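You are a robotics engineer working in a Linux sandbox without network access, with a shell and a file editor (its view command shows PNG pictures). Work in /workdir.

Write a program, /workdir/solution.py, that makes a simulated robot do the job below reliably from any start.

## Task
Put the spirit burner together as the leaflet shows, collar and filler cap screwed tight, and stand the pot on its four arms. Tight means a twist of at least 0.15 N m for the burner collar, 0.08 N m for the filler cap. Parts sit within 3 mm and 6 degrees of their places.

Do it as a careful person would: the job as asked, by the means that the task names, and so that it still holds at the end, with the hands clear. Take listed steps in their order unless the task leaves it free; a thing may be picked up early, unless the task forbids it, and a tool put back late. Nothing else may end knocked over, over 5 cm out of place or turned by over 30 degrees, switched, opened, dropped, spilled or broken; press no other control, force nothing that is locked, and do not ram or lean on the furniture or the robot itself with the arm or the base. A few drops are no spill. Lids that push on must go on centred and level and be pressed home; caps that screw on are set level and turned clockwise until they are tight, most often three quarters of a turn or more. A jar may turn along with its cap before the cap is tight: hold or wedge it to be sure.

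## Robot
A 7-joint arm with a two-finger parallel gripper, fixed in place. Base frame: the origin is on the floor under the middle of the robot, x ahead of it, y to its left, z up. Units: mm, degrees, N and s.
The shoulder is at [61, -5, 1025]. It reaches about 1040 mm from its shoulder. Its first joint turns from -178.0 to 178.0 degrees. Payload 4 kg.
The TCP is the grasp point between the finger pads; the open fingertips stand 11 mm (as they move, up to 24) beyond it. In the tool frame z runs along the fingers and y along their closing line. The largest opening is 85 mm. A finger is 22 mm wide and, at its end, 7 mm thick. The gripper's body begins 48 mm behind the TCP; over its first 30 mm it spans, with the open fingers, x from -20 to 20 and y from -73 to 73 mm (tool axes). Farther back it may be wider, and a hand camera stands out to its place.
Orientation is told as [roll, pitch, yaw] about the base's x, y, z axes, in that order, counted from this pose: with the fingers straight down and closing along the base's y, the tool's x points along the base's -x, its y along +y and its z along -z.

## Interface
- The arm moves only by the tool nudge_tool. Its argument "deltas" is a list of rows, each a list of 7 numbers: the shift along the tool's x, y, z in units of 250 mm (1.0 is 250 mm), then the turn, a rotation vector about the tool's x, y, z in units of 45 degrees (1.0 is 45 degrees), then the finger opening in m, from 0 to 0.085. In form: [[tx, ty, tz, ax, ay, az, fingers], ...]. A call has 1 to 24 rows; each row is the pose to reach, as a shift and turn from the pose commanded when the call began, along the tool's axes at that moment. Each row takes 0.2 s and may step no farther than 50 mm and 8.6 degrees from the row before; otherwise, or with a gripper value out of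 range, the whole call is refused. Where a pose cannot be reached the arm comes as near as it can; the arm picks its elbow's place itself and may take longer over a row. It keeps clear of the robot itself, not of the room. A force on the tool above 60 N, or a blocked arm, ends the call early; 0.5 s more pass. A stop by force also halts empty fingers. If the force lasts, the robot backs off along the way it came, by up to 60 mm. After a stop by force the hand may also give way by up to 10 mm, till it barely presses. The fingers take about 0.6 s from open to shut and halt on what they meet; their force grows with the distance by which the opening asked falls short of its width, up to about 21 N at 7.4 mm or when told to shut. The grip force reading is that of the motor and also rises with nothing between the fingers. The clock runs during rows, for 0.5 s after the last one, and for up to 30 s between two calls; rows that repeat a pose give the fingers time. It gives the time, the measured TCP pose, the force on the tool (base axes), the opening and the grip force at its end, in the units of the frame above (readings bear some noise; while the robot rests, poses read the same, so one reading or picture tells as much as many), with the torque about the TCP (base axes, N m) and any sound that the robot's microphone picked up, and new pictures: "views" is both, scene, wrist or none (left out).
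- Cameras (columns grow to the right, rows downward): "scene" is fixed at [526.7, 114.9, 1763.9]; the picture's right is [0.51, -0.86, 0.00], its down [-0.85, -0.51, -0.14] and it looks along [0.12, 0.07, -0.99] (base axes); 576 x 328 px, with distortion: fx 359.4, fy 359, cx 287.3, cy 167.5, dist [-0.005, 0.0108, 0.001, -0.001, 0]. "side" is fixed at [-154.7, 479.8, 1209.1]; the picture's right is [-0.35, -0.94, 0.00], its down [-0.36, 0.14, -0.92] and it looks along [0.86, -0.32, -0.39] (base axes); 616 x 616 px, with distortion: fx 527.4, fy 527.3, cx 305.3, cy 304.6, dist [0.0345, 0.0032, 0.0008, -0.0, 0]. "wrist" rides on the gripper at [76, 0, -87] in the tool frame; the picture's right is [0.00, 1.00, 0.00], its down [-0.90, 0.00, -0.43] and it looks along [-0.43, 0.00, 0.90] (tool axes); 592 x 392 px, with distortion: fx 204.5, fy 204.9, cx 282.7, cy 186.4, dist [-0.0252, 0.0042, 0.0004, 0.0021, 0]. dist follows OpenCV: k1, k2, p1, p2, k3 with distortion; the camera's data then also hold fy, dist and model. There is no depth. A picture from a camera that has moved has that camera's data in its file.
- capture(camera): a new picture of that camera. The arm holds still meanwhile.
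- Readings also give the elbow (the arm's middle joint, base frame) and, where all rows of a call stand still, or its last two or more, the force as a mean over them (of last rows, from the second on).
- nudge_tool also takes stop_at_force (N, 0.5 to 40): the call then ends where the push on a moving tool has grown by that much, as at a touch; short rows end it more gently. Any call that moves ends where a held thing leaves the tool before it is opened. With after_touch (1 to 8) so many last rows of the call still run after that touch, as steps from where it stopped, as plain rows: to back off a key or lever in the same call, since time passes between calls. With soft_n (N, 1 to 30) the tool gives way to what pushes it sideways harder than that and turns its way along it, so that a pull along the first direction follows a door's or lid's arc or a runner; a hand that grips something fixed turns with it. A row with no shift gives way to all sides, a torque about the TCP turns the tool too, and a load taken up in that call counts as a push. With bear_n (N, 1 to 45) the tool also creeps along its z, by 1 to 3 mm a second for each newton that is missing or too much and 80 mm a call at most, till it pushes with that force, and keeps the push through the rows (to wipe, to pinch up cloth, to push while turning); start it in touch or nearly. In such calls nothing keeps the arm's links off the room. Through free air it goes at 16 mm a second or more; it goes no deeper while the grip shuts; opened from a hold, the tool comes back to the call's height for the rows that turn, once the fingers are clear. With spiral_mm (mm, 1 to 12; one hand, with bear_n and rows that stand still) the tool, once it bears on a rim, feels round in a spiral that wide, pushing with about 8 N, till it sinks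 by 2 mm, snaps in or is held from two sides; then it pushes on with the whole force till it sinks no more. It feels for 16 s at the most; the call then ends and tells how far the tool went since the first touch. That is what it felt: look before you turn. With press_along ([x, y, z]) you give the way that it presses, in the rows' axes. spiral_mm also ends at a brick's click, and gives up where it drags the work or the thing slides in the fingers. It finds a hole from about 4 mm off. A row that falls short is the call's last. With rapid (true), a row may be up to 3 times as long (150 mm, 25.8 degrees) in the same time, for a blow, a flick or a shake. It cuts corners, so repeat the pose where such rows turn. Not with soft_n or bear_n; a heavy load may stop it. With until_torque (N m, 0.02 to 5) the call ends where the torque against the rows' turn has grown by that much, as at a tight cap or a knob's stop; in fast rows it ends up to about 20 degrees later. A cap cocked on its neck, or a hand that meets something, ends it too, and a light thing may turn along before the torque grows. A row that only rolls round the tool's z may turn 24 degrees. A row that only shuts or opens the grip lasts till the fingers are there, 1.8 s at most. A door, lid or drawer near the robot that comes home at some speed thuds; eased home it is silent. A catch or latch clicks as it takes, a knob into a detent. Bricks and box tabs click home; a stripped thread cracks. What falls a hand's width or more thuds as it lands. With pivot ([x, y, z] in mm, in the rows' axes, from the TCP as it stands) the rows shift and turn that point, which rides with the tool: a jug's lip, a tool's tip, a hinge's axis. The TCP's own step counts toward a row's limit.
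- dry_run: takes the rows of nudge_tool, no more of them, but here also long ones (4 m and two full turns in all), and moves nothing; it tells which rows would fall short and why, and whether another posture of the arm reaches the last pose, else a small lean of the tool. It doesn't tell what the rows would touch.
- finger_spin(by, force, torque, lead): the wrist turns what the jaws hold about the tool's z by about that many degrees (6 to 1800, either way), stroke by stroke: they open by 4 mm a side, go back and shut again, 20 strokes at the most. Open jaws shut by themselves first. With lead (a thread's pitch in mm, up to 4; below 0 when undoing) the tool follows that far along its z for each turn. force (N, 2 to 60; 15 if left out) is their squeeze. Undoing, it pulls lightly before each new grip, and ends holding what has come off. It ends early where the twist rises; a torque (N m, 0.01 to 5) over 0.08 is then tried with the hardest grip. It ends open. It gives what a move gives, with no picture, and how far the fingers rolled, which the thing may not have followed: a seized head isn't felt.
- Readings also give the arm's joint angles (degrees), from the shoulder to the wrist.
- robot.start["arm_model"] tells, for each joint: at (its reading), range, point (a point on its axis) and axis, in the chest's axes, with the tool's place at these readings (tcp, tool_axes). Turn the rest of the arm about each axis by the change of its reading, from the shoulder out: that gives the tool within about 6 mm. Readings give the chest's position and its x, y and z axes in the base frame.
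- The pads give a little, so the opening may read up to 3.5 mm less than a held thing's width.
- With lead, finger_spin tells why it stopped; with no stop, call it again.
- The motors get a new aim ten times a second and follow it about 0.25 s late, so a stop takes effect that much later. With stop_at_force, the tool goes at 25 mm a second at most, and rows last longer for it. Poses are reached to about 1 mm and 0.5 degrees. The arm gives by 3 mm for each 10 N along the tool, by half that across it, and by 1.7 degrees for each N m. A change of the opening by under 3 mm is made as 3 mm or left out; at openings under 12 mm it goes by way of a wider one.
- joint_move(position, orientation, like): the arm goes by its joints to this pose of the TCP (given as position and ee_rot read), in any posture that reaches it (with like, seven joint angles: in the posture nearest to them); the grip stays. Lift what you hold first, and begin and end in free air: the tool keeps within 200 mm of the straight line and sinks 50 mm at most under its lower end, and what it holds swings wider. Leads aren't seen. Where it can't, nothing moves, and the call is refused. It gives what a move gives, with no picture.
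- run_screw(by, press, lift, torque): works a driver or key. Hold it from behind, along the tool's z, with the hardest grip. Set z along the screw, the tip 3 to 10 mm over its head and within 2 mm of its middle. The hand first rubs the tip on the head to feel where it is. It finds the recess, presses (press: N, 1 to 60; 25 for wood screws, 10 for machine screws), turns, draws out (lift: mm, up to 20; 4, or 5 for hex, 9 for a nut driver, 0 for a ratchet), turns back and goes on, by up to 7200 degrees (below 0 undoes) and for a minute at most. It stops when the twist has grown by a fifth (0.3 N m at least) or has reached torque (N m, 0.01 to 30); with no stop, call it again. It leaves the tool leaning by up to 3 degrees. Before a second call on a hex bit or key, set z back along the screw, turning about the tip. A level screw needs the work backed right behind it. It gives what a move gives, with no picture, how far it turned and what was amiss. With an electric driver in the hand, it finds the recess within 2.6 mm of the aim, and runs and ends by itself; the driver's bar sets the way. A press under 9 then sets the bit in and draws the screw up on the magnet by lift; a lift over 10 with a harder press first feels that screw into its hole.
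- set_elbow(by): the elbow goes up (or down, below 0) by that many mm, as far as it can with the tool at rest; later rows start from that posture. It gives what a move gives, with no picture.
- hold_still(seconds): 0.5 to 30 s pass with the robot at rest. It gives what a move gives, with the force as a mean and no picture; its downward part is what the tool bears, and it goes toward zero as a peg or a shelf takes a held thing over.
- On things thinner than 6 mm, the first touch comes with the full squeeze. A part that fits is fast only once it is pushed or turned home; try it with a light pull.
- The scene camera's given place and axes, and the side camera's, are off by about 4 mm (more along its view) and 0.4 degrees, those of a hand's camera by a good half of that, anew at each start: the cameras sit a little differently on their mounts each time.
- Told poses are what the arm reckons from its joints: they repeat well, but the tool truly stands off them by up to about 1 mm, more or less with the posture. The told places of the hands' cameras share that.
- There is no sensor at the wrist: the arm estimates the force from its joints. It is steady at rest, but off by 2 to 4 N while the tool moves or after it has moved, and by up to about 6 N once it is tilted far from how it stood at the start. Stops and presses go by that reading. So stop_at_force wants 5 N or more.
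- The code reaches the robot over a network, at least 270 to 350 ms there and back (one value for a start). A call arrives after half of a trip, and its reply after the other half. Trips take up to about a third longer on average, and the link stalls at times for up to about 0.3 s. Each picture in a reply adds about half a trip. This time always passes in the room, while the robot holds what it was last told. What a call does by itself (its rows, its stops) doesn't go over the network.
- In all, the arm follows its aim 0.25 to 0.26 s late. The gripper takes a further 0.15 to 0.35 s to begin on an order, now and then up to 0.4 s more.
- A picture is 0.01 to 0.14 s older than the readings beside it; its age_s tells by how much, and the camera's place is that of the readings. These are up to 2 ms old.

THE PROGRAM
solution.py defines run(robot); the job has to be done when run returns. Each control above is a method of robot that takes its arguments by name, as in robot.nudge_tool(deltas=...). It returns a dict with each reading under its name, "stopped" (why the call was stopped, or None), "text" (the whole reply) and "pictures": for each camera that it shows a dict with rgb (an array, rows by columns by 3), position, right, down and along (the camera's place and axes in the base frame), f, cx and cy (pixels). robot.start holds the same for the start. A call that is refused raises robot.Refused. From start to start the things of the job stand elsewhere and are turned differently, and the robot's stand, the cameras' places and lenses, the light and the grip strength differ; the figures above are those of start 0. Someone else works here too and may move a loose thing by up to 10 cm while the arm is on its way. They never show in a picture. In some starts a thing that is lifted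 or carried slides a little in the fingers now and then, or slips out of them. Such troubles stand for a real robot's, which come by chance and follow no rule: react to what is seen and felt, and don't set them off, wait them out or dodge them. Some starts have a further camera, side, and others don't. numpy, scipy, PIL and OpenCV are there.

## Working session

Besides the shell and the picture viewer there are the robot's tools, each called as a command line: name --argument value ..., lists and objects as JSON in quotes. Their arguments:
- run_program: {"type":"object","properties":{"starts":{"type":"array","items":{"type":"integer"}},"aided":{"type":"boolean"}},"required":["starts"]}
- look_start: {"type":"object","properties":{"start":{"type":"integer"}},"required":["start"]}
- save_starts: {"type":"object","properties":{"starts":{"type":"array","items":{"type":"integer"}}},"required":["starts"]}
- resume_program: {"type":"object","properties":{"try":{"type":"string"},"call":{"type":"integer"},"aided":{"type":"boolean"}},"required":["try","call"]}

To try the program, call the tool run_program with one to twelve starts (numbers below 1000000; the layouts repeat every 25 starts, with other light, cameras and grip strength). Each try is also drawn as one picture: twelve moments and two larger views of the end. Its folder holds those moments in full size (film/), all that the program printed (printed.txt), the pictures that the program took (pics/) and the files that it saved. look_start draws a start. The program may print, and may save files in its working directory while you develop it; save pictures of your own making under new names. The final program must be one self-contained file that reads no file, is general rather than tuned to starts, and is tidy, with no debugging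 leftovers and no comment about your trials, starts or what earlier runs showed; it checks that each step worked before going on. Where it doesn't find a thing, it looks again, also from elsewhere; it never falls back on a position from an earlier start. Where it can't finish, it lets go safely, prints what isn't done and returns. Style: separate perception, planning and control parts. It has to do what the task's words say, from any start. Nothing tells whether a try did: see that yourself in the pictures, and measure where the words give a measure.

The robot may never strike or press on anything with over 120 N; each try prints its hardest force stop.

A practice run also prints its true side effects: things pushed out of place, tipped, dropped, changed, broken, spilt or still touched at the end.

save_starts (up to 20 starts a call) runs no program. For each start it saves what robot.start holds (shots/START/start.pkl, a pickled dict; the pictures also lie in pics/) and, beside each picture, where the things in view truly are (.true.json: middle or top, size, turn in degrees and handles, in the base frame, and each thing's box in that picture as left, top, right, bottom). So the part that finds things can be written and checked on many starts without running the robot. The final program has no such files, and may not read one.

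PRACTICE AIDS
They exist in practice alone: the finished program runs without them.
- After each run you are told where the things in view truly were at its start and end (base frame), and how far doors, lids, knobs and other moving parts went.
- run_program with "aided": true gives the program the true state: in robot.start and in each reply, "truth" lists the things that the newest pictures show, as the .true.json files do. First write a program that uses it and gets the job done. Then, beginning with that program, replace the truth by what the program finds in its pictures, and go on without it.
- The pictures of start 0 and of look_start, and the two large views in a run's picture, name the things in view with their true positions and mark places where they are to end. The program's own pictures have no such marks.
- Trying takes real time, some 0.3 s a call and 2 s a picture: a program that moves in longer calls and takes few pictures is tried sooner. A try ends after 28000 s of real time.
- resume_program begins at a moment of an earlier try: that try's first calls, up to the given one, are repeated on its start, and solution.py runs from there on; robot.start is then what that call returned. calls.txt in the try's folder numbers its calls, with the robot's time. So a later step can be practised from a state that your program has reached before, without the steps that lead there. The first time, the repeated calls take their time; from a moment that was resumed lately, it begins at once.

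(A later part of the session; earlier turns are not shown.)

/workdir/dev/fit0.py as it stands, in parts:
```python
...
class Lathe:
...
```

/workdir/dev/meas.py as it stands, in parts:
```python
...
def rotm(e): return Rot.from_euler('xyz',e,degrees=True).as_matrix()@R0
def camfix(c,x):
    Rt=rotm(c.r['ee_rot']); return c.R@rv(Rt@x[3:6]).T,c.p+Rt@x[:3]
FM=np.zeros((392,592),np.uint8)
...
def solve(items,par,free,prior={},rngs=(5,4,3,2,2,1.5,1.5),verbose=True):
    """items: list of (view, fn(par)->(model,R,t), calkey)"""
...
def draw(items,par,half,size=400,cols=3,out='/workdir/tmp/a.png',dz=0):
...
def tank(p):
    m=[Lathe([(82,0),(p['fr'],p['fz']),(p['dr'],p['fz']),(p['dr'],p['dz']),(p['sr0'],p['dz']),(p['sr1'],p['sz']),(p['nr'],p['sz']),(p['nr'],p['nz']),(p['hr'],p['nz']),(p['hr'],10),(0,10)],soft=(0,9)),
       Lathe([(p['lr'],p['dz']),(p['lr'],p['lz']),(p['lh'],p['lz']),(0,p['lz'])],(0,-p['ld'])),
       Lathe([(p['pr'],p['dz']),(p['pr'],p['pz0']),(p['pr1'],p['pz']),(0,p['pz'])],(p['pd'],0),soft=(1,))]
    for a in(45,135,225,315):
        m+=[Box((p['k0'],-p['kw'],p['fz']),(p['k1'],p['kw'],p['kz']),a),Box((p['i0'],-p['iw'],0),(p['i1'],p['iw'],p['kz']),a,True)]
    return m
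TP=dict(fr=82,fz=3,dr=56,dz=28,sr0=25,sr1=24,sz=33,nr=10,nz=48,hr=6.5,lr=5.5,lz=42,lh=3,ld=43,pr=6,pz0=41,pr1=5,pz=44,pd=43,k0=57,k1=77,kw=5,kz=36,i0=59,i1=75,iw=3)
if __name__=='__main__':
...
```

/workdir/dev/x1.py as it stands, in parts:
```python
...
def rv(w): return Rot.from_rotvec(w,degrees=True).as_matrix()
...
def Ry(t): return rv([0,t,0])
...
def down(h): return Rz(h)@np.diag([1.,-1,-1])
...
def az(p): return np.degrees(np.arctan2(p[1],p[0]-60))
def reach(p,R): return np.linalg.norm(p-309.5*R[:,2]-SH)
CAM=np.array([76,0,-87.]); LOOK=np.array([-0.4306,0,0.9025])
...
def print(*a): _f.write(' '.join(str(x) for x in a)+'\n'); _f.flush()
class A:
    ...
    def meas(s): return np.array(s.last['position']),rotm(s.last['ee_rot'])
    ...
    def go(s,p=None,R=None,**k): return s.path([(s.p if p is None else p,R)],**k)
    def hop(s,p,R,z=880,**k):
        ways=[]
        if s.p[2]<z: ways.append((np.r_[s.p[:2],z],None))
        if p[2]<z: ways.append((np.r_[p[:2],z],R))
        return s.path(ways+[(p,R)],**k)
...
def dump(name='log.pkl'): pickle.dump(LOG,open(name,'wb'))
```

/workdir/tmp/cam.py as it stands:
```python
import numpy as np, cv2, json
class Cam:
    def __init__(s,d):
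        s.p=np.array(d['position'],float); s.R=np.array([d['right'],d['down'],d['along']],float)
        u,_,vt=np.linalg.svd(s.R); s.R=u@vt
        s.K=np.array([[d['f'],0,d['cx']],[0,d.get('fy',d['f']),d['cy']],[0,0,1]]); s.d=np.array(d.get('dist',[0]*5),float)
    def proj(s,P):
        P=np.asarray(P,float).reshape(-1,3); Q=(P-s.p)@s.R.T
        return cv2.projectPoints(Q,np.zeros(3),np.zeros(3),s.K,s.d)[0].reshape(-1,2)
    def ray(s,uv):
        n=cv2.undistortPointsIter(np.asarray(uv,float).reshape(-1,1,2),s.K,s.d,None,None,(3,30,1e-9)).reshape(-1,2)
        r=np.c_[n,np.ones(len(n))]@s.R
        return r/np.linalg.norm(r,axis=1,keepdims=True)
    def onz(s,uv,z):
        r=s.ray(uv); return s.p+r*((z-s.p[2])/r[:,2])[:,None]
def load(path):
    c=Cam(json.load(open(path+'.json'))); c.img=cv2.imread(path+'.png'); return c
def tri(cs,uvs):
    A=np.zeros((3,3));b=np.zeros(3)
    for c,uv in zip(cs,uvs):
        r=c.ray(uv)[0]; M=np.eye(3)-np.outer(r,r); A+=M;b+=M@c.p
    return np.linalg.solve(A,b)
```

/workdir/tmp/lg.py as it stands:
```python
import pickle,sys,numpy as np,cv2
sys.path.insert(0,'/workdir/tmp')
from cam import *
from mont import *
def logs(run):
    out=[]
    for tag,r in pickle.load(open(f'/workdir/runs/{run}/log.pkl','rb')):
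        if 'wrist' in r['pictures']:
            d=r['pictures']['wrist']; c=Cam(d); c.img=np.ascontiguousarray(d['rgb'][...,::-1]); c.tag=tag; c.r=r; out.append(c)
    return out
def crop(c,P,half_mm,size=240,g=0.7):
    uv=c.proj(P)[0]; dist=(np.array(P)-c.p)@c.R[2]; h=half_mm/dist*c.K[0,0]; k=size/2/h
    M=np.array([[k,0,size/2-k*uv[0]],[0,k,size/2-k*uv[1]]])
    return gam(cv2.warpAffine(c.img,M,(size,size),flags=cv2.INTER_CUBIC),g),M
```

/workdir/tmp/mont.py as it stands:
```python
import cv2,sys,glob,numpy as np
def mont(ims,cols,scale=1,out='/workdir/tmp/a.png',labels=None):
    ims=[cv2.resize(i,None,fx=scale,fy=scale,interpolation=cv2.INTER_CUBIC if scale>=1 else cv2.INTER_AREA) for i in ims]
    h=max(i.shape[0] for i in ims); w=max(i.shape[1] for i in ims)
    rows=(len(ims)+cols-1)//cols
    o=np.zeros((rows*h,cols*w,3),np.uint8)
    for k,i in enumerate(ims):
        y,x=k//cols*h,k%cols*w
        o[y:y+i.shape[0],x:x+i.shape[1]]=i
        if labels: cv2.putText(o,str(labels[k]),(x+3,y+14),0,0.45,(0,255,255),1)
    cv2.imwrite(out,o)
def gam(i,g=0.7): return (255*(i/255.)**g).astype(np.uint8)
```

View /workdir/tmp/a.png

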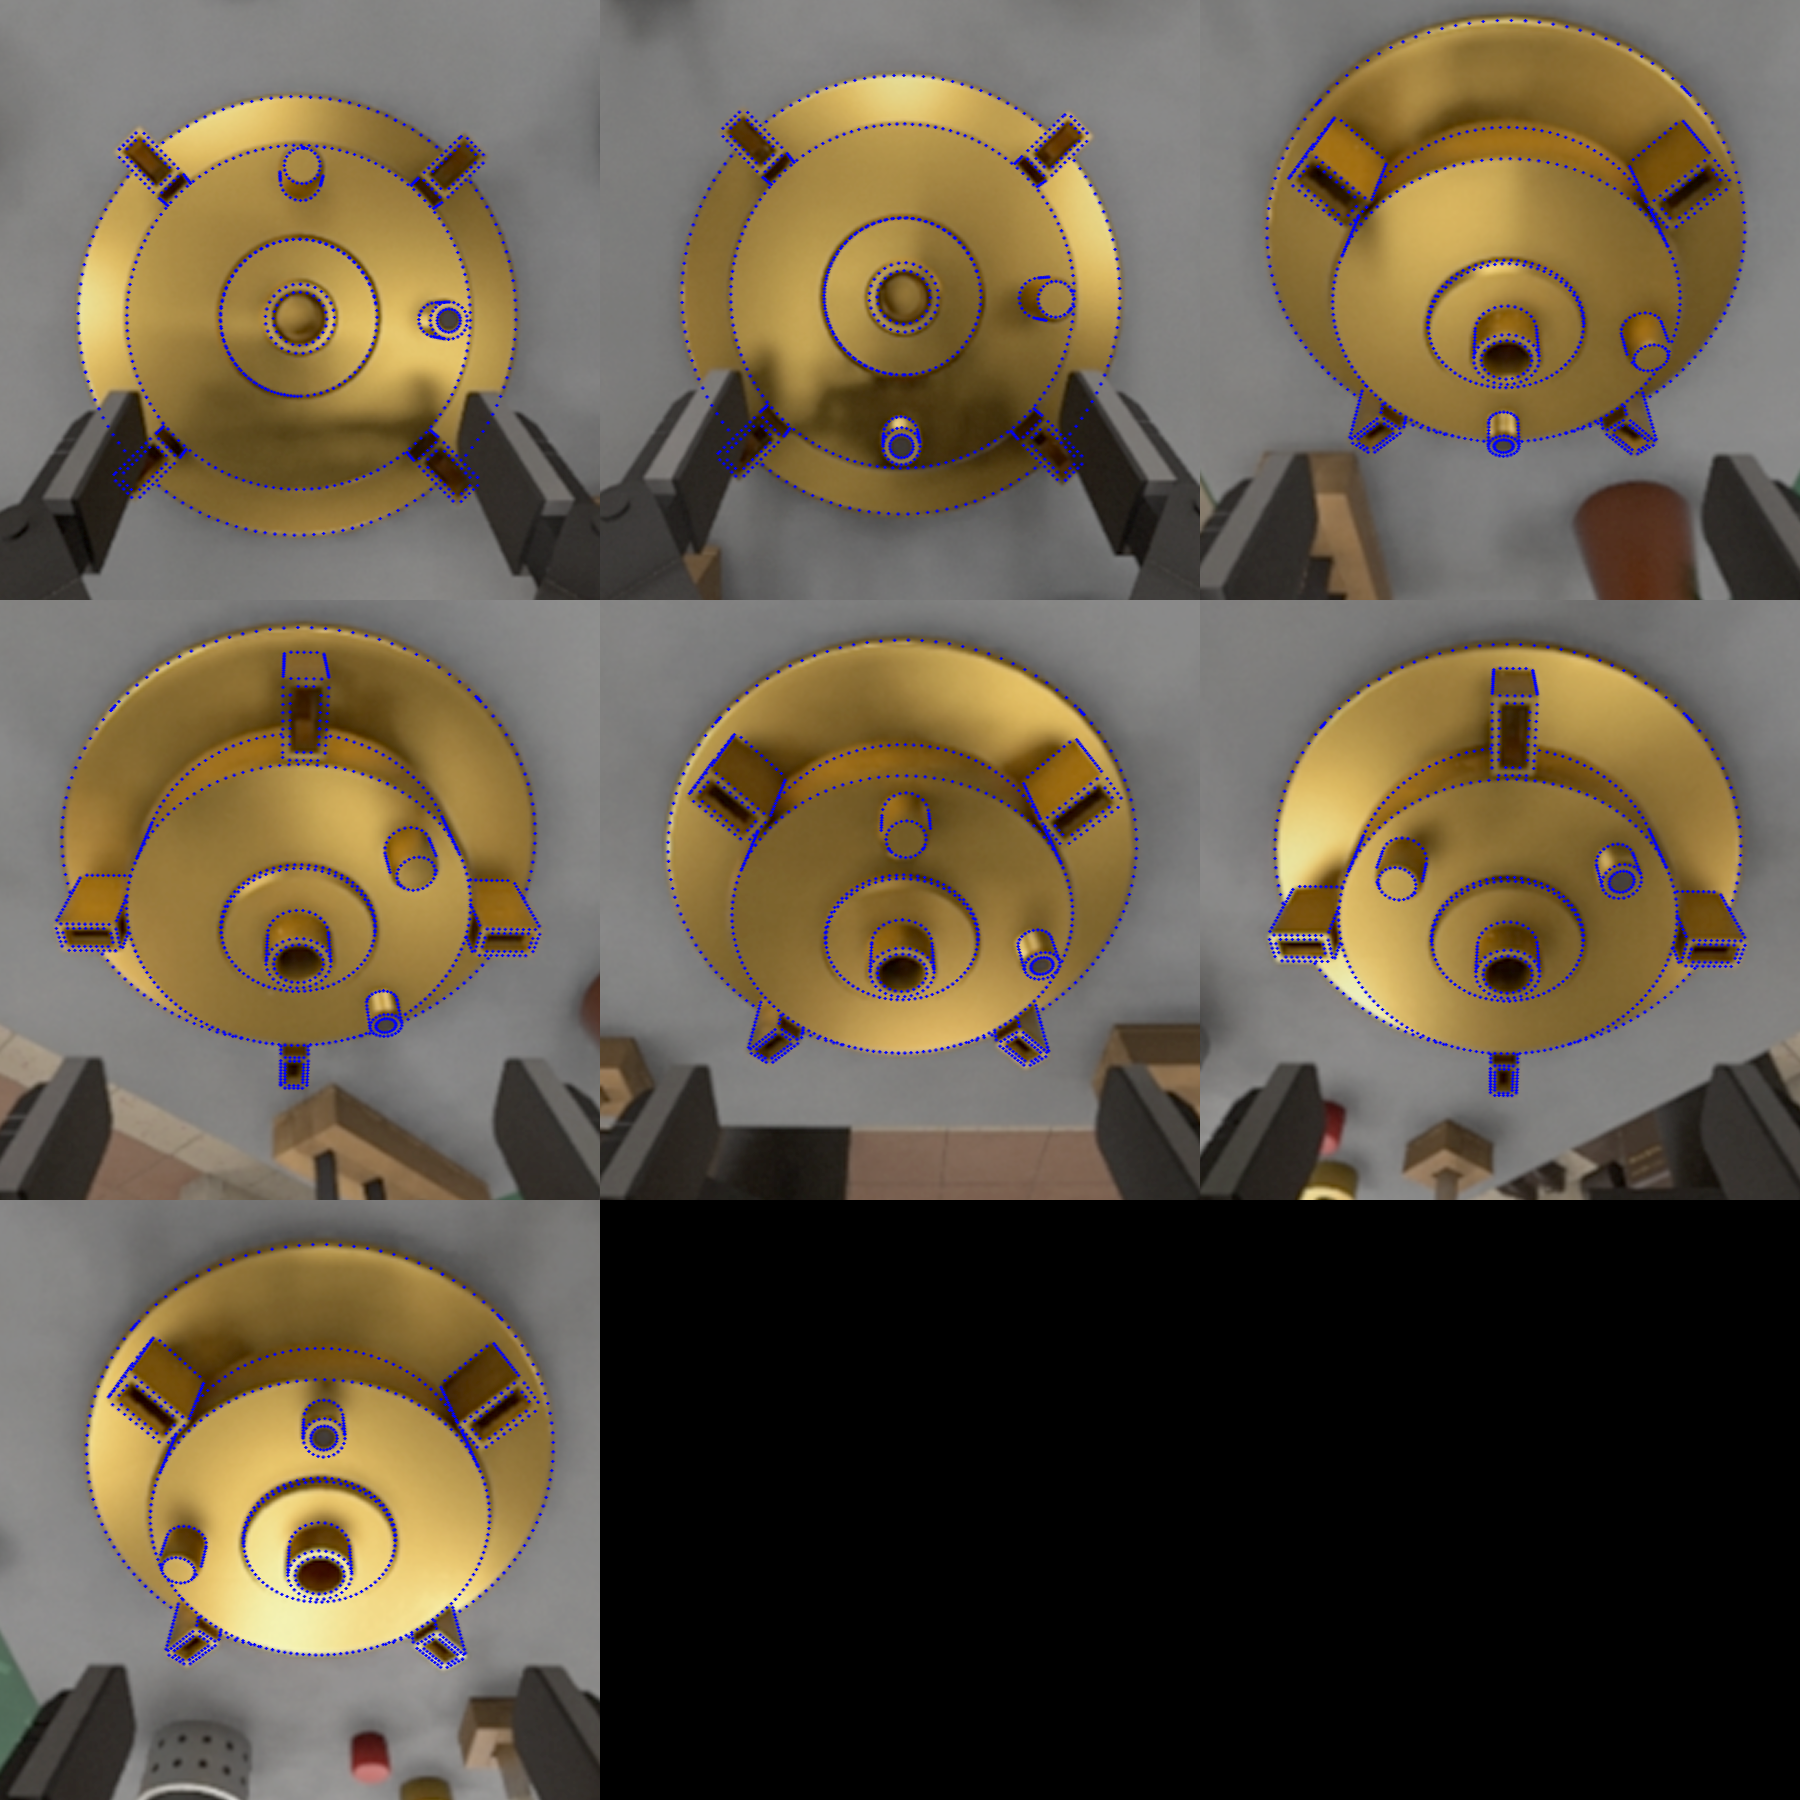

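```bash
cd /workdir; cat > dev/m2.py <<'E'
from meas import *
L=[c for c in logs('005_start1') if c.tag.startswith('tank')]
par=dict(TP,X=494.2,Y=286.3,Zt=737,yaw=44.5)
par.update({'fz': 6, 'dr': 54.66, 'dz': 31.43, 'sr0': 25.5, 'sr1': 24, 'sz': 34, 'nr': 9.74, 'nz': 48, 'hr': 7, 'lr': 5.44, 'lz': 42.99, 'lh': 3.39, 'ld': 43.61, 'pr': 6.47, 'pz0': 41.95, 'pr1': 5.12, 'pz': 45.68, 'pd': 43.57, 'k0': 57.2, 'k1': 76.12, 'kw': 5.31, 'kz': 35.46, 'i0': 59.22, 'i1': 74.45, 'iw': 3.6})
cal=[];pr={}
for i in range(len(L)):
    for n,v in zip('xyzabc',(2.5,-3.3,.7,0,-.2,-.3)): par[f'c{i}{n}']=v; cal.append(f'c{i}{n}'); pr[f'c{i}{n}']=(v,2 if n in'xyz' else .3)
fn=lambda p:(tank(p),rv([0,0,p['yaw']]),np.array([p['X'],p['Y'],p['Zt']]))
items=[(c,fn,f'c{i}') for i,c in enumerate(L)]
solve(items,par,cal+[k for k in TP if k not in('fr','nz')],pr,rngs=(3,2,2,1.5,1.5),verbose=False)
print({k:round(float(par[k]),2) for k in TP})
for i,c in enumerate(L): print(np.round([par[f'c{i}{n}'] for n in'xyzabc'],2),c.r['pictures']['wrist']['age_s'], np.round((c.p-c.r['position'])@rotm(c.r['ee_rot']),1), np.round(c.R@rotm(c.r['ee_rot']),4)[2])
draw(items[:1]+items[3:4],par,70,900,2)
E
cd dev; time python3 m2.py
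```

```text
{'fr': 82.0, 'fz': 7.34, 'dr': 54.8, 'dz': 32.19, 'sr0': 26.1, 'sr1': 23.85, 'sz': 36.67, 'nr': 9.85, 'nz': 48.0, 'hr': 7.57, 'lr': 5.93, 'lz': 43.48, 'lh': 3.37, 'ld': 43.67, 'pr': 6.56, 'pz0': 41.9, 'pr1': 5.08, 'pz': 45.91, 'pd': 43.62, 'k0': 57.36, 'k1': 76.4, 'kw': 5.37, 'kz': 36.03, 'i0': 59.31, 'i1': 74.71, 'iw': 3.63}
[ 2.08 -3.37 -0.11 -0.06  0.08 -0.36] 0.093 [ 75.6   1.5 -87.6] [-4.302e-01  5.000e-04  9.027e-01]
[ 2.82 -3.38  0.6  -0.08 -0.1  -0.41] 0.077 [ 74.4  -0.3 -87.9] [-4.316e-01 -7.000e-04  9.021e-01]
[ 3.35 -3.21 -0.15 -0.08 -0.42 -0.33] 0.081 [ 74.5  -0.  -87.1] [-4.304e-01 -7.000e-04  9.026e-01]
[ 3.95 -3.37  0.4  -0.02 -0.64 -0.41] 0.062 [ 74.6   1.3 -87.1] [-4.302e-01 -5.000e-04  9.027e-01]
[ 3.43 -3.92 -0.51 -0.34 -0.3  -0.36] 0.066 [ 75.2   1.3 -87.4] [-0.4299  0.      0.9029]
[ 2.93 -3.53 -1.03 -0.04 -0.21 -0.3 ] 0.08 [ 76.4   1.5 -87.6] [-4.292e-01  5.000e-04  9.032e-01]
[ 2.86 -2.8  -0.82  0.17 -0.27 -0.4 ] 0.061 [ 77.    0.2 -87.8] [-4.286e-01  4.000e-04  9.035e-01]
real	0m21.190s
user	0m22.579s
sys	0m0.174s
```

View /workdir/tmp/a.png

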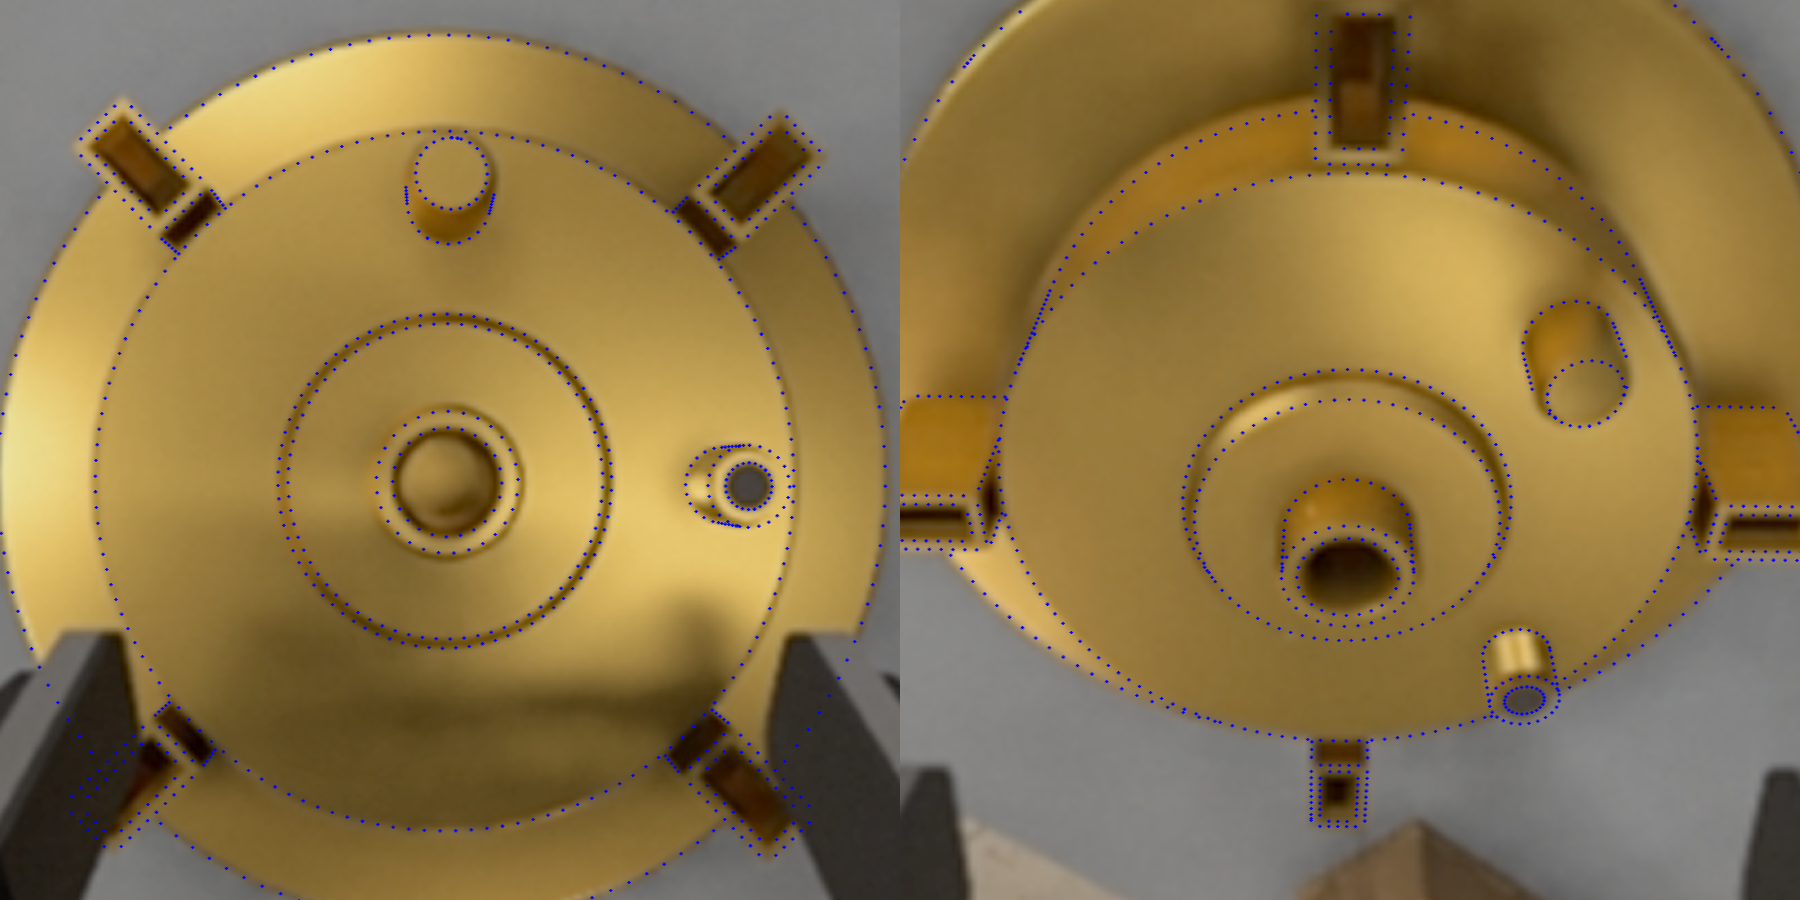

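```bash
cd /workdir/dev; cat > m3.py <<'E'
from meas import *
for run in ('005_start1','007_start2','007_start13','006_start0'):
    L=logs(run)
    A=np.vstack([np.c_[rotm(c.r['ee_rot']),np.eye(3)] for c in L]); b=np.concatenate([c.p-c.r['position'] for c in L])
    x=np.linalg.lstsq(A,b,rcond=None)[0]; print(run,x.round(2),(A@x-b).std().round(2))
    if run=='007_start2':
        for c in L[:14]: print(c.r['position'],np.round(c.p-c.r['position']-rotm(c.r['ee_rot'])@[76,0,-87],1), np.round(Rot.from_matrix(c.R@rotm(c.r['ee_rot'])).as_euler('xyz',degrees=True),2), c.r['joint angles'])
E
python3 m3.py
```

```text
005_start1 [ 7.575e+01  7.000e-02 -8.701e+01  8.100e-01 -1.250e+00  4.200e-01] 0.16
007_start2 [ 7.567e+01 -1.000e-02 -8.704e+01  9.800e-01  1.370e+00  4.700e-01] 0.16
[486.6, -242.1, 1022.0] [1.3 1.5 0.5] [ -0.12  25.46 -89.97] [-7.9, 28.1, 35.8, 78.2, -16.3, 78.8, -136.4]
[529.9, 190.2, 999.5] [0.6 1.4 0.5] [ 7.000e-02  2.564e+01 -8.996e+01] [11.0, 30.4, -18.5, 76.0, 9.7, 75.1, 15.3]
[401.4, 345.2, 949.7] [0.8 1.1 0.4] [ 8.000e-02  2.562e+01 -8.995e+01] [32.6, 30.4, -19.9, 86.2, 11.1, 65.4, -9.8]
[376.4, 227.3, 817.8] [1.2 1.4 0.3] [ 6.000e-02  2.564e+01 -9.001e+01] [24.4, 26.0, -9.7, 135.1, 20.1, -0.7, -7.5]
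[399.8, 243.1, 816.5] [0.5 1.4 0.5] [ 4.000e-02  2.542e+01 -9.008e+01] [15.0, 38.3, -10.6, 105.0, -16.4, 45.7, -56.4]
[391.3, 250.8, 816.2] [1.1 1.  0.6] [ -0.09  25.57 -89.97] [29.1, 40.0, -32.9, 110.6, 53.1, 53.2, 38.8]
[288.5, 319.5, 814.7] [0.6 1.  0.3] [ 7.000e-02  2.560e+01 -8.999e+01] [67.6, 26.3, 12.9, 135.5, 48.5, -2.0, -60.7]
[329.5, 313.1, 815.9] [1.2 1.7 0.8] [  0.11  25.44 -90.02] [20.5, 37.5, -20.8, 110.1, -11.3, 37.4, -73.3]
[298.2, 343.9, 818.1] [1.3 1.  0.8] [ -0.09  25.48 -89.95] [26.3, 44.8, -49.9, 107.7, 48.1, 53.4, 33.8]
[464.4, 312.4, 819.2] [0.6 1.2 0.2] [ 8.000e-02  2.556e+01 -8.998e+01] [20.7, 36.2, -21.3, 113.0, 38.3, 15.2, -26.6]
[502.8, 308.8, 816.8] [0.6 1.2 0.7] [ 4.000e-02  2.543e+01 -9.005e+01] [13.4, 51.4, -20.8, 77.7, -3.0, 59.0, -71.0]
[460.5, 351.2, 817.3] [1.3 1.2 0.6] [ -0.16  25.53 -89.99] [29.7, 53.8, -41.8, 84.8, 56.4, 69.8, 45.4]
[543.2, 371.6, 818.0] [0.8 1.1 0.3] [ 6.000e-02  2.562e+01 -8.999e+01] [17.2, 47.2, -31.0, 92.7, 41.0, 29.3, -24.1]
[573.1, 378.3, 816.7] [0.7 1.6 0.3] [  0.11  25.49 -90.06] [19.3, 63.7, -23.6, 49.7, 2.4, 73.7, -77.0]
007_start13 [ 7.574e+01 -1.000e-02 -8.665e+01  1.600e-01  1.370e+00  7.600e-01] 0.16
006_start0 [ 7.567e+01 -2.000e-02 -8.702e+01 -1.730e+00  7.100e-01  5.400e-01] 0.15
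```

```bash
cd /workdir/dev; python3 - <<'E'
s=open('meas.py').read()
s=s.replace("""    Rt=rotm(c.r['ee_rot']); return c.R@rv(Rt@x[3:6]).T,c.p+Rt@x[:3]""","""    Rt=rotm(c.r['ee_rot']); return MR@rv(x[3:6]).T@Rt.T,c.r['position']+Rt@(x[:3]+[75.7,0,-87])""")
s=s.replace("def camfix","_a=np.radians(25.53); MR=np.array([[0,1,0],[-np.cos(_a),0,-np.sin(_a)],[-np.sin(_a),0,np.cos(_a)]])\ndef camfix")
s=s.replace("Lathe([(82,0),(p['fr'],p['fz']),(p['dr'],p['fz']),","Lathe([(82,0),(p['fr'],p['f0']),(p['dr'],p['fz']),")
s=s.replace("TP=dict(fr=82,fz=3,dr=56,dz=28,sr0=25,sr1=24,sz=33,nr=10,nz=48,hr=6.5,lr=5.5,lz=42,lh=3,ld=43,pr=6,pz0=41,pr1=5,pz=44,pd=43,k0=57,k1=77,kw=5,kz=36,i0=59,i1=75,iw=3)","TP=dict(fr=82,f0=3,fz=4,dr=55,dz=32,sr0=26,sr1=24,sz=36.5,nr=10,nz=48,hr=7.4,lr=5.8,lz=44,lh=3.4,ld=44,pr=6.5,pz0=42,pr1=5,pz=46,pd=44,k0=57.3,k1=76.7,kw=5.4,kz=36,i0=59.4,i1=74.8,iw=3.5)")
open('meas.py','w').write(s)
E
cat > m2.py <<'E'
from meas import *
L=[c for c in logs('005_start1') if c.tag.startswith('tank')]
par=dict(TP,X=493.4,Y=287.5,Zt=737,yaw=44.5)
cal=[];pr={}
for n,v in zip('xyzabc',(2.5,-3.3,.7,0,-.2,-.3)): par['c'+n]=v; cal.append('c'+n); pr['c'+n]=(0,3 if n in'xyz' else .3)
def mk(i): return lambda p:(tank(p),rv([0,0,p['yaw']]),np.array([p['X']+p[f'x{i}'],p['Y']+p[f'y{i}'],p['Zt']+p[f'z{i}']]))
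for i in range(len(L)):
    for n in'xyz': par[f'{n}{i}']=0; cal.append(f'{n}{i}'); pr[f'{n}{i}']=(0,.15)
items=[(c,mk(i),'c') for i,c in enumerate(L)]
solve(items,par,cal+['X','Y','yaw'],pr,rngs=(3,2),verbose=False)
solve(items,par,cal+['X','Y','yaw']+[k for k in TP if k not in('nz','ld')],pr,rngs=(2,2,1.5,1.5))
E
python3 m2.py
cat > m4.py <<'E'
from meas import *
L=logs('007_start2'); T={t['name']:t for c in L[:3] for t in c.r['truth']}
M={'fibre seal':(lambda p:[Lathe([(p['sR'],0),(p['sR'],p['sh']),(p['sr'],p['sh']),(p['sr'],0)])],dict(sR=10.5,sh=4,sr=6.5)),
'burner collar':(lambda p:[Lathe([(p['oR'],0),(p['oR'],p['oh']),(p['or'],p['oh']),(p['or'],14)],soft=(3,))],{'oR':15.3,'oh':18,'or':6.5}),
'flame crown':(lambda p:[Lathe([(p['wR'],0),(p['wR'],p['wh']),(p['wr'],p['wd']),(p['wr'],0)])],dict(wR=13,wh=13,wr=6.6,wd=9)),
'filler cap':(lambda p:[Lathe([(p['fR'],0),(p['fR'],p['fh0']),(p['fR1'],p['fh']),(0,p['fh'])],soft=(1,))],dict(fR=10.5,fh0=18,fR1=9.5,fh=20)),
'copper snuffer':(lambda p:[Lathe([(p['nR'],0),(p['nR'],p['nz0']),(p['nr1'],p['nz1']),(p['nr1'],p['nz2']),(p['nr2'],p['nz2']),(p['nr2'],p['nz3']),(p['nr3'],p['nh']),(0,p['nh'])],soft=(2,3,5))],dict(nR=10.3,nz0=19,nr1=3,nz1=26,nz2=30,nr2=6.5,nz3=38,nr3=5.5,nh=40)),
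'wind guard':(lambda p:[Lathe([(p['gR'],0),(p['gR'],p['gh']),(p['gr'],p['gh']),(p['gr'],0)])],dict(gR=29,gh=38,gr=26.5)),
'wick tube':(lambda p:[Lathe([(p['tR'],5),(p['tR'],p['tz']),(p['tr'],p['tz']),(p['tr'],p['th']-1),(p['tr']-1,p['th']),(0,p['th'])],soft=(0,3)),Box((-p['bw'],-p['bw'],0),(p['bw'],p['bw'],p['bh']),45),Box((-p['bi'],-p['bi'],0),(p['bi'],p['bi'],p['bh']),45,True)],dict(tR=6,tz=47,tr=5,th=55,bw=18,bh=20,bi=7))}
par=dict(TP,X=543,Y=208,Zt=737,yaw=-48,**{'c'+n:0 for n in'xyzabc'})
pr={'c'+n:(0,2.4 if n in'xyz' else .25) for n in'xyzabc'}; cal=list(pr)
items=[(c,lambda p:(tank(p),rv([0,0,p['yaw']]),np.array([p['X'],p['Y'],p['Zt']])),'c') for c in L if c.tag=='over']
pos=['X','Y','yaw'];dims=[];its=[]
for n,(f,d) in M.items():
    par.update(d); dims+=list(d); par[n+'X'],par[n+'Y']=T[n]['centre'][:2]; pos+=[n+'X',n+'Y']
    for c in [c for c in L if c.tag==n][:2 if n=='wind guard' else 3]: its.append((c,lambda p,f=f,n=n:(f(p),np.eye(3),np.array([p[n+'X'],p[n+'Y'],737])),'c'))
solve(items+its,par,pos+cal,pr,rngs=(6,5,4,3),verbose=False)
solve(items+its,par,pos+cal+dims,pr,rngs=(3,2,2,2))
draw(its,par,lambda c:{'wind guard':42,'wick tube':38}.get(c.tag,24),280,7)
E
python3 m4.py
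```

```text
med 0.187 {'cx': 6.3, 'cy': 28.63, 'cz': -2.81, 'ca': -0.05, 'cb': -0.16, 'cc': -0.22, 'x0': 12.84, 'y0': 10.79, 'z0': 3.06, 'x1': 10.38, 'y1': 55.54, 'z1': 3.58, 'x2': 9.3, 'y2': 56.18, 'z2': 0.14, 'x3': 20.57, 'y3': 34.83, 'z3': 0.09, 'x4': 13.55, 'y4': 11.61, 'z4': -0.02, 'x5': -8.05, 'y5': 0.21, 'z5': -0.22, 'x6': -31.33, 'y6': 7.23, 'z6': -0.29, 'X': 504.32, 'Y': 255.66, 'yaw': 44.39, 'fr': 82.43, 'f0': 7.16, 'fz': 0.04, 'dr': 55.19, 'dz': 32.05, 'sr0': 26.28, 'sr1': 24.01, 'sz': 36.57, 'nr': 9.91, 'hr': 7.62, 'lr': 6.0, 'lz': 43.33, 'lh': 3.39, 'pr': 6.61, 'pz0': 39.95, 'pr1': 5.11, 'pz': 45.89, 'pd': 43.93, 'k0': 57.76, 'k1': 76.93, 'kw': 5.43, 'kz': 35.94, 'i0': 59.72, 'i1': 75.22, 'iw': 3.65}
med 0.264 {'X': 543.95, 'Y': 206.53, 'yaw': -47.64, 'fibre sealX': 306.23, 'fibre sealY': 337.11, 'burner collarX': 314.85, 'burner collarY': 260.74, 'flame crownX': 482.4, 'flame crownY': 329.31, 'filler capX': 645.76, 'filler capY': 126.03, 'copper snufferX': 562.33, 'copper snufferY': 389.35, 'wind guardX': 456.89, 'wind guardY': 446.68, 'wick tubeX': 395.98, 'wick tubeY': 247.36, 'cx': -0.73, 'cy': 0.84, 'cz': 4.75, 'ca': -0.24, 'cb': 0.36, 'cc': -0.17, 'sR': 10.54, 'sh': 3.68, 'sr': 6.42, 'oR': 16.18, 'oh': 17.81, 'or': 6.1, 'wR': 13.37, 'wh': 12.62, 'wr': 6.44, 'wd': 8.6, 'fR': 10.67, 'fh0': 18.07, 'fR1': 9.9, 'fh': 18.98, 'nR': 10.2, 'nz0': 17.37, 'nr1': 4.01, 'nz1': 26.89, 'nz2': 30.23, 'nr2': 6.61, 'nz3': 38.0, 'nr3': 5.15, 'nh': 39.87, 'gR': 29.28, 'gh': 38.09, 'gr': 25.66, 'tR': 6.01, 'tz': 47.36, 'tr': 5.29, 'th': 55.21, 'bw': 17.98, 'bh': 19.72, 'bi': 6.68}
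```

View /workdir/tmp/a.png

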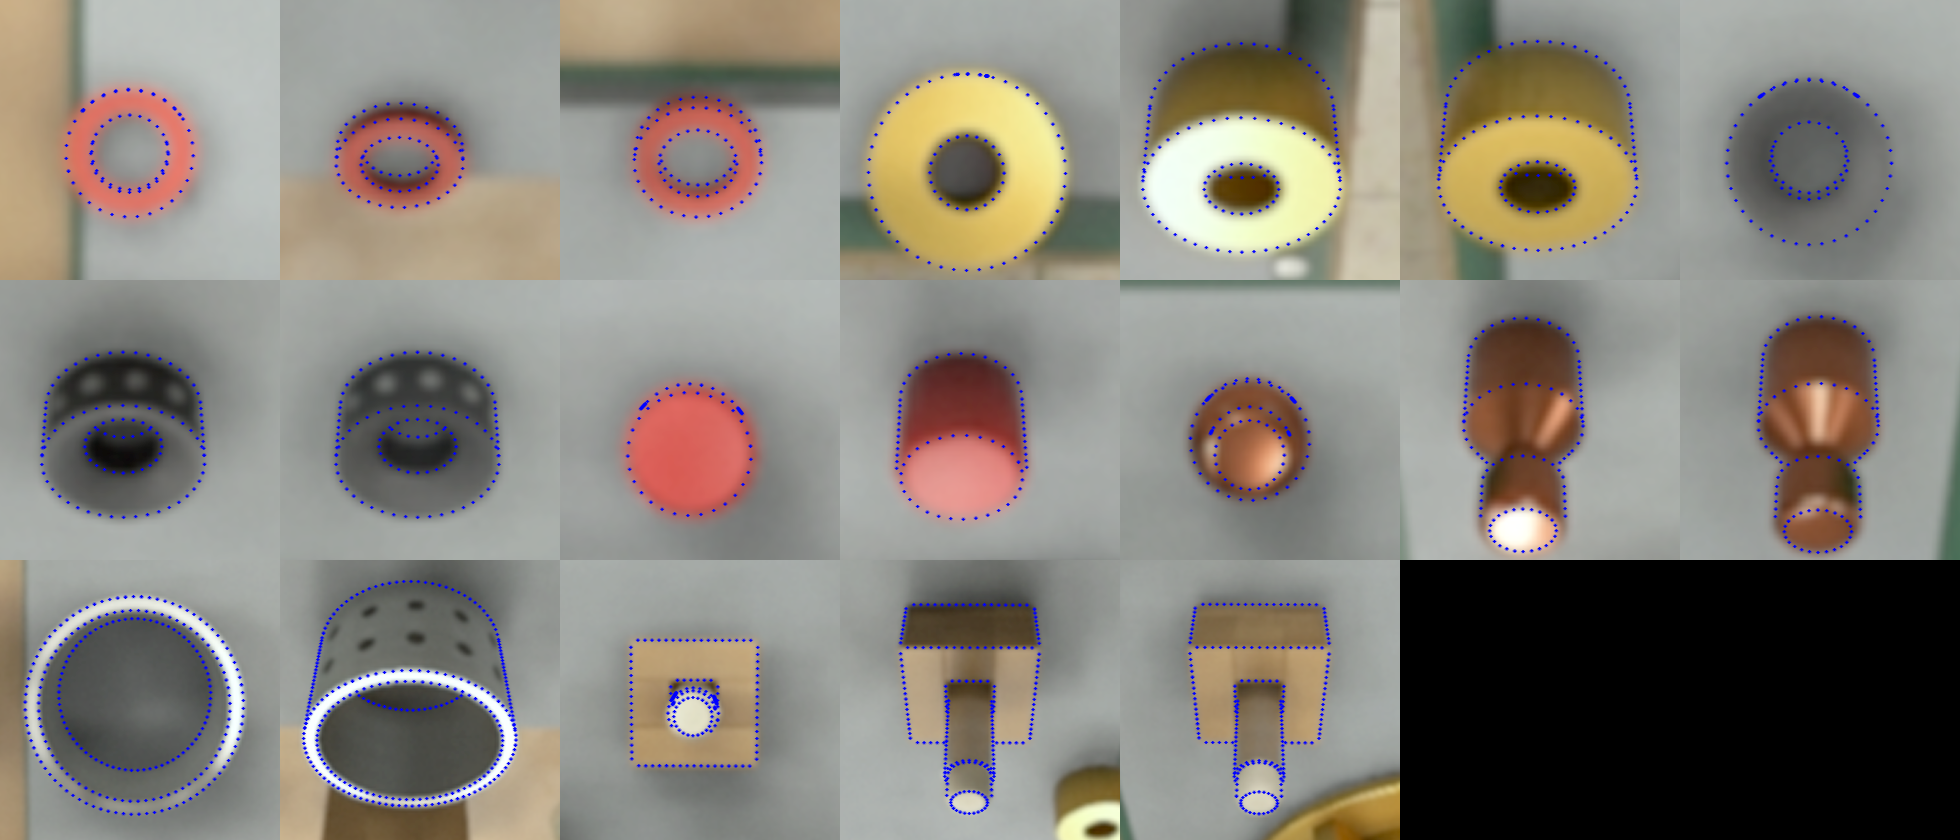

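```bash
cd /workdir
cat > dev/e3.py <<'E'
def run(robot):
    a=A(robot)
    W=np.array(a.truth['wick tube']['centre']); c=np.array([W[0]+162,W[1]-29,0]); T=np.array(a.truth['spirit tank']['centre'])*[1,1,0]
    def fit(p,R):
        for t in range(0,40,2):
            o=np.array([np.cos(np.radians(az(p))),np.sin(np.radians(az(p))),0]); S=rv(np.cross(-Z,o)*t)@R
            if reach(p,S)<722: return p,S
    def cam(P,h,height,pitch=12):
        R=down(h)@Ry(25.5-pitch); d=R@LOOK
        return fit(P*[1,1,0]+Z*737+d/d[2]*height-R@CAM,R)
    a.hop(*cam(T,45,370),z=980,views='wrist',tag='first')
    for h in(45,-45,135):
        a.go(*fit(T+Z*815,down(h)),views='wrist',tag='cal')
    for du,dv,h in((-215,-60,80),(-215,110,45),(0,110,45),(0,-70,45),(190,-50,10),(190,110,10)):
        a.hop(*cam(c+U*du+V*dv,h,270),z=880,views='wrist',tag='survey')
    P=c-U*120+V*20
    a.hop(P+Z*850,down(45))
    for g in(60,32,21,12,0):
        a.go(g=g,hold=3,views='wrist',tag='grip')
    a.go(g=85,hold=2)
    dump()
E
cat dev/x1.py dev/e3.py > solution.py
```

```text
(no output)
```

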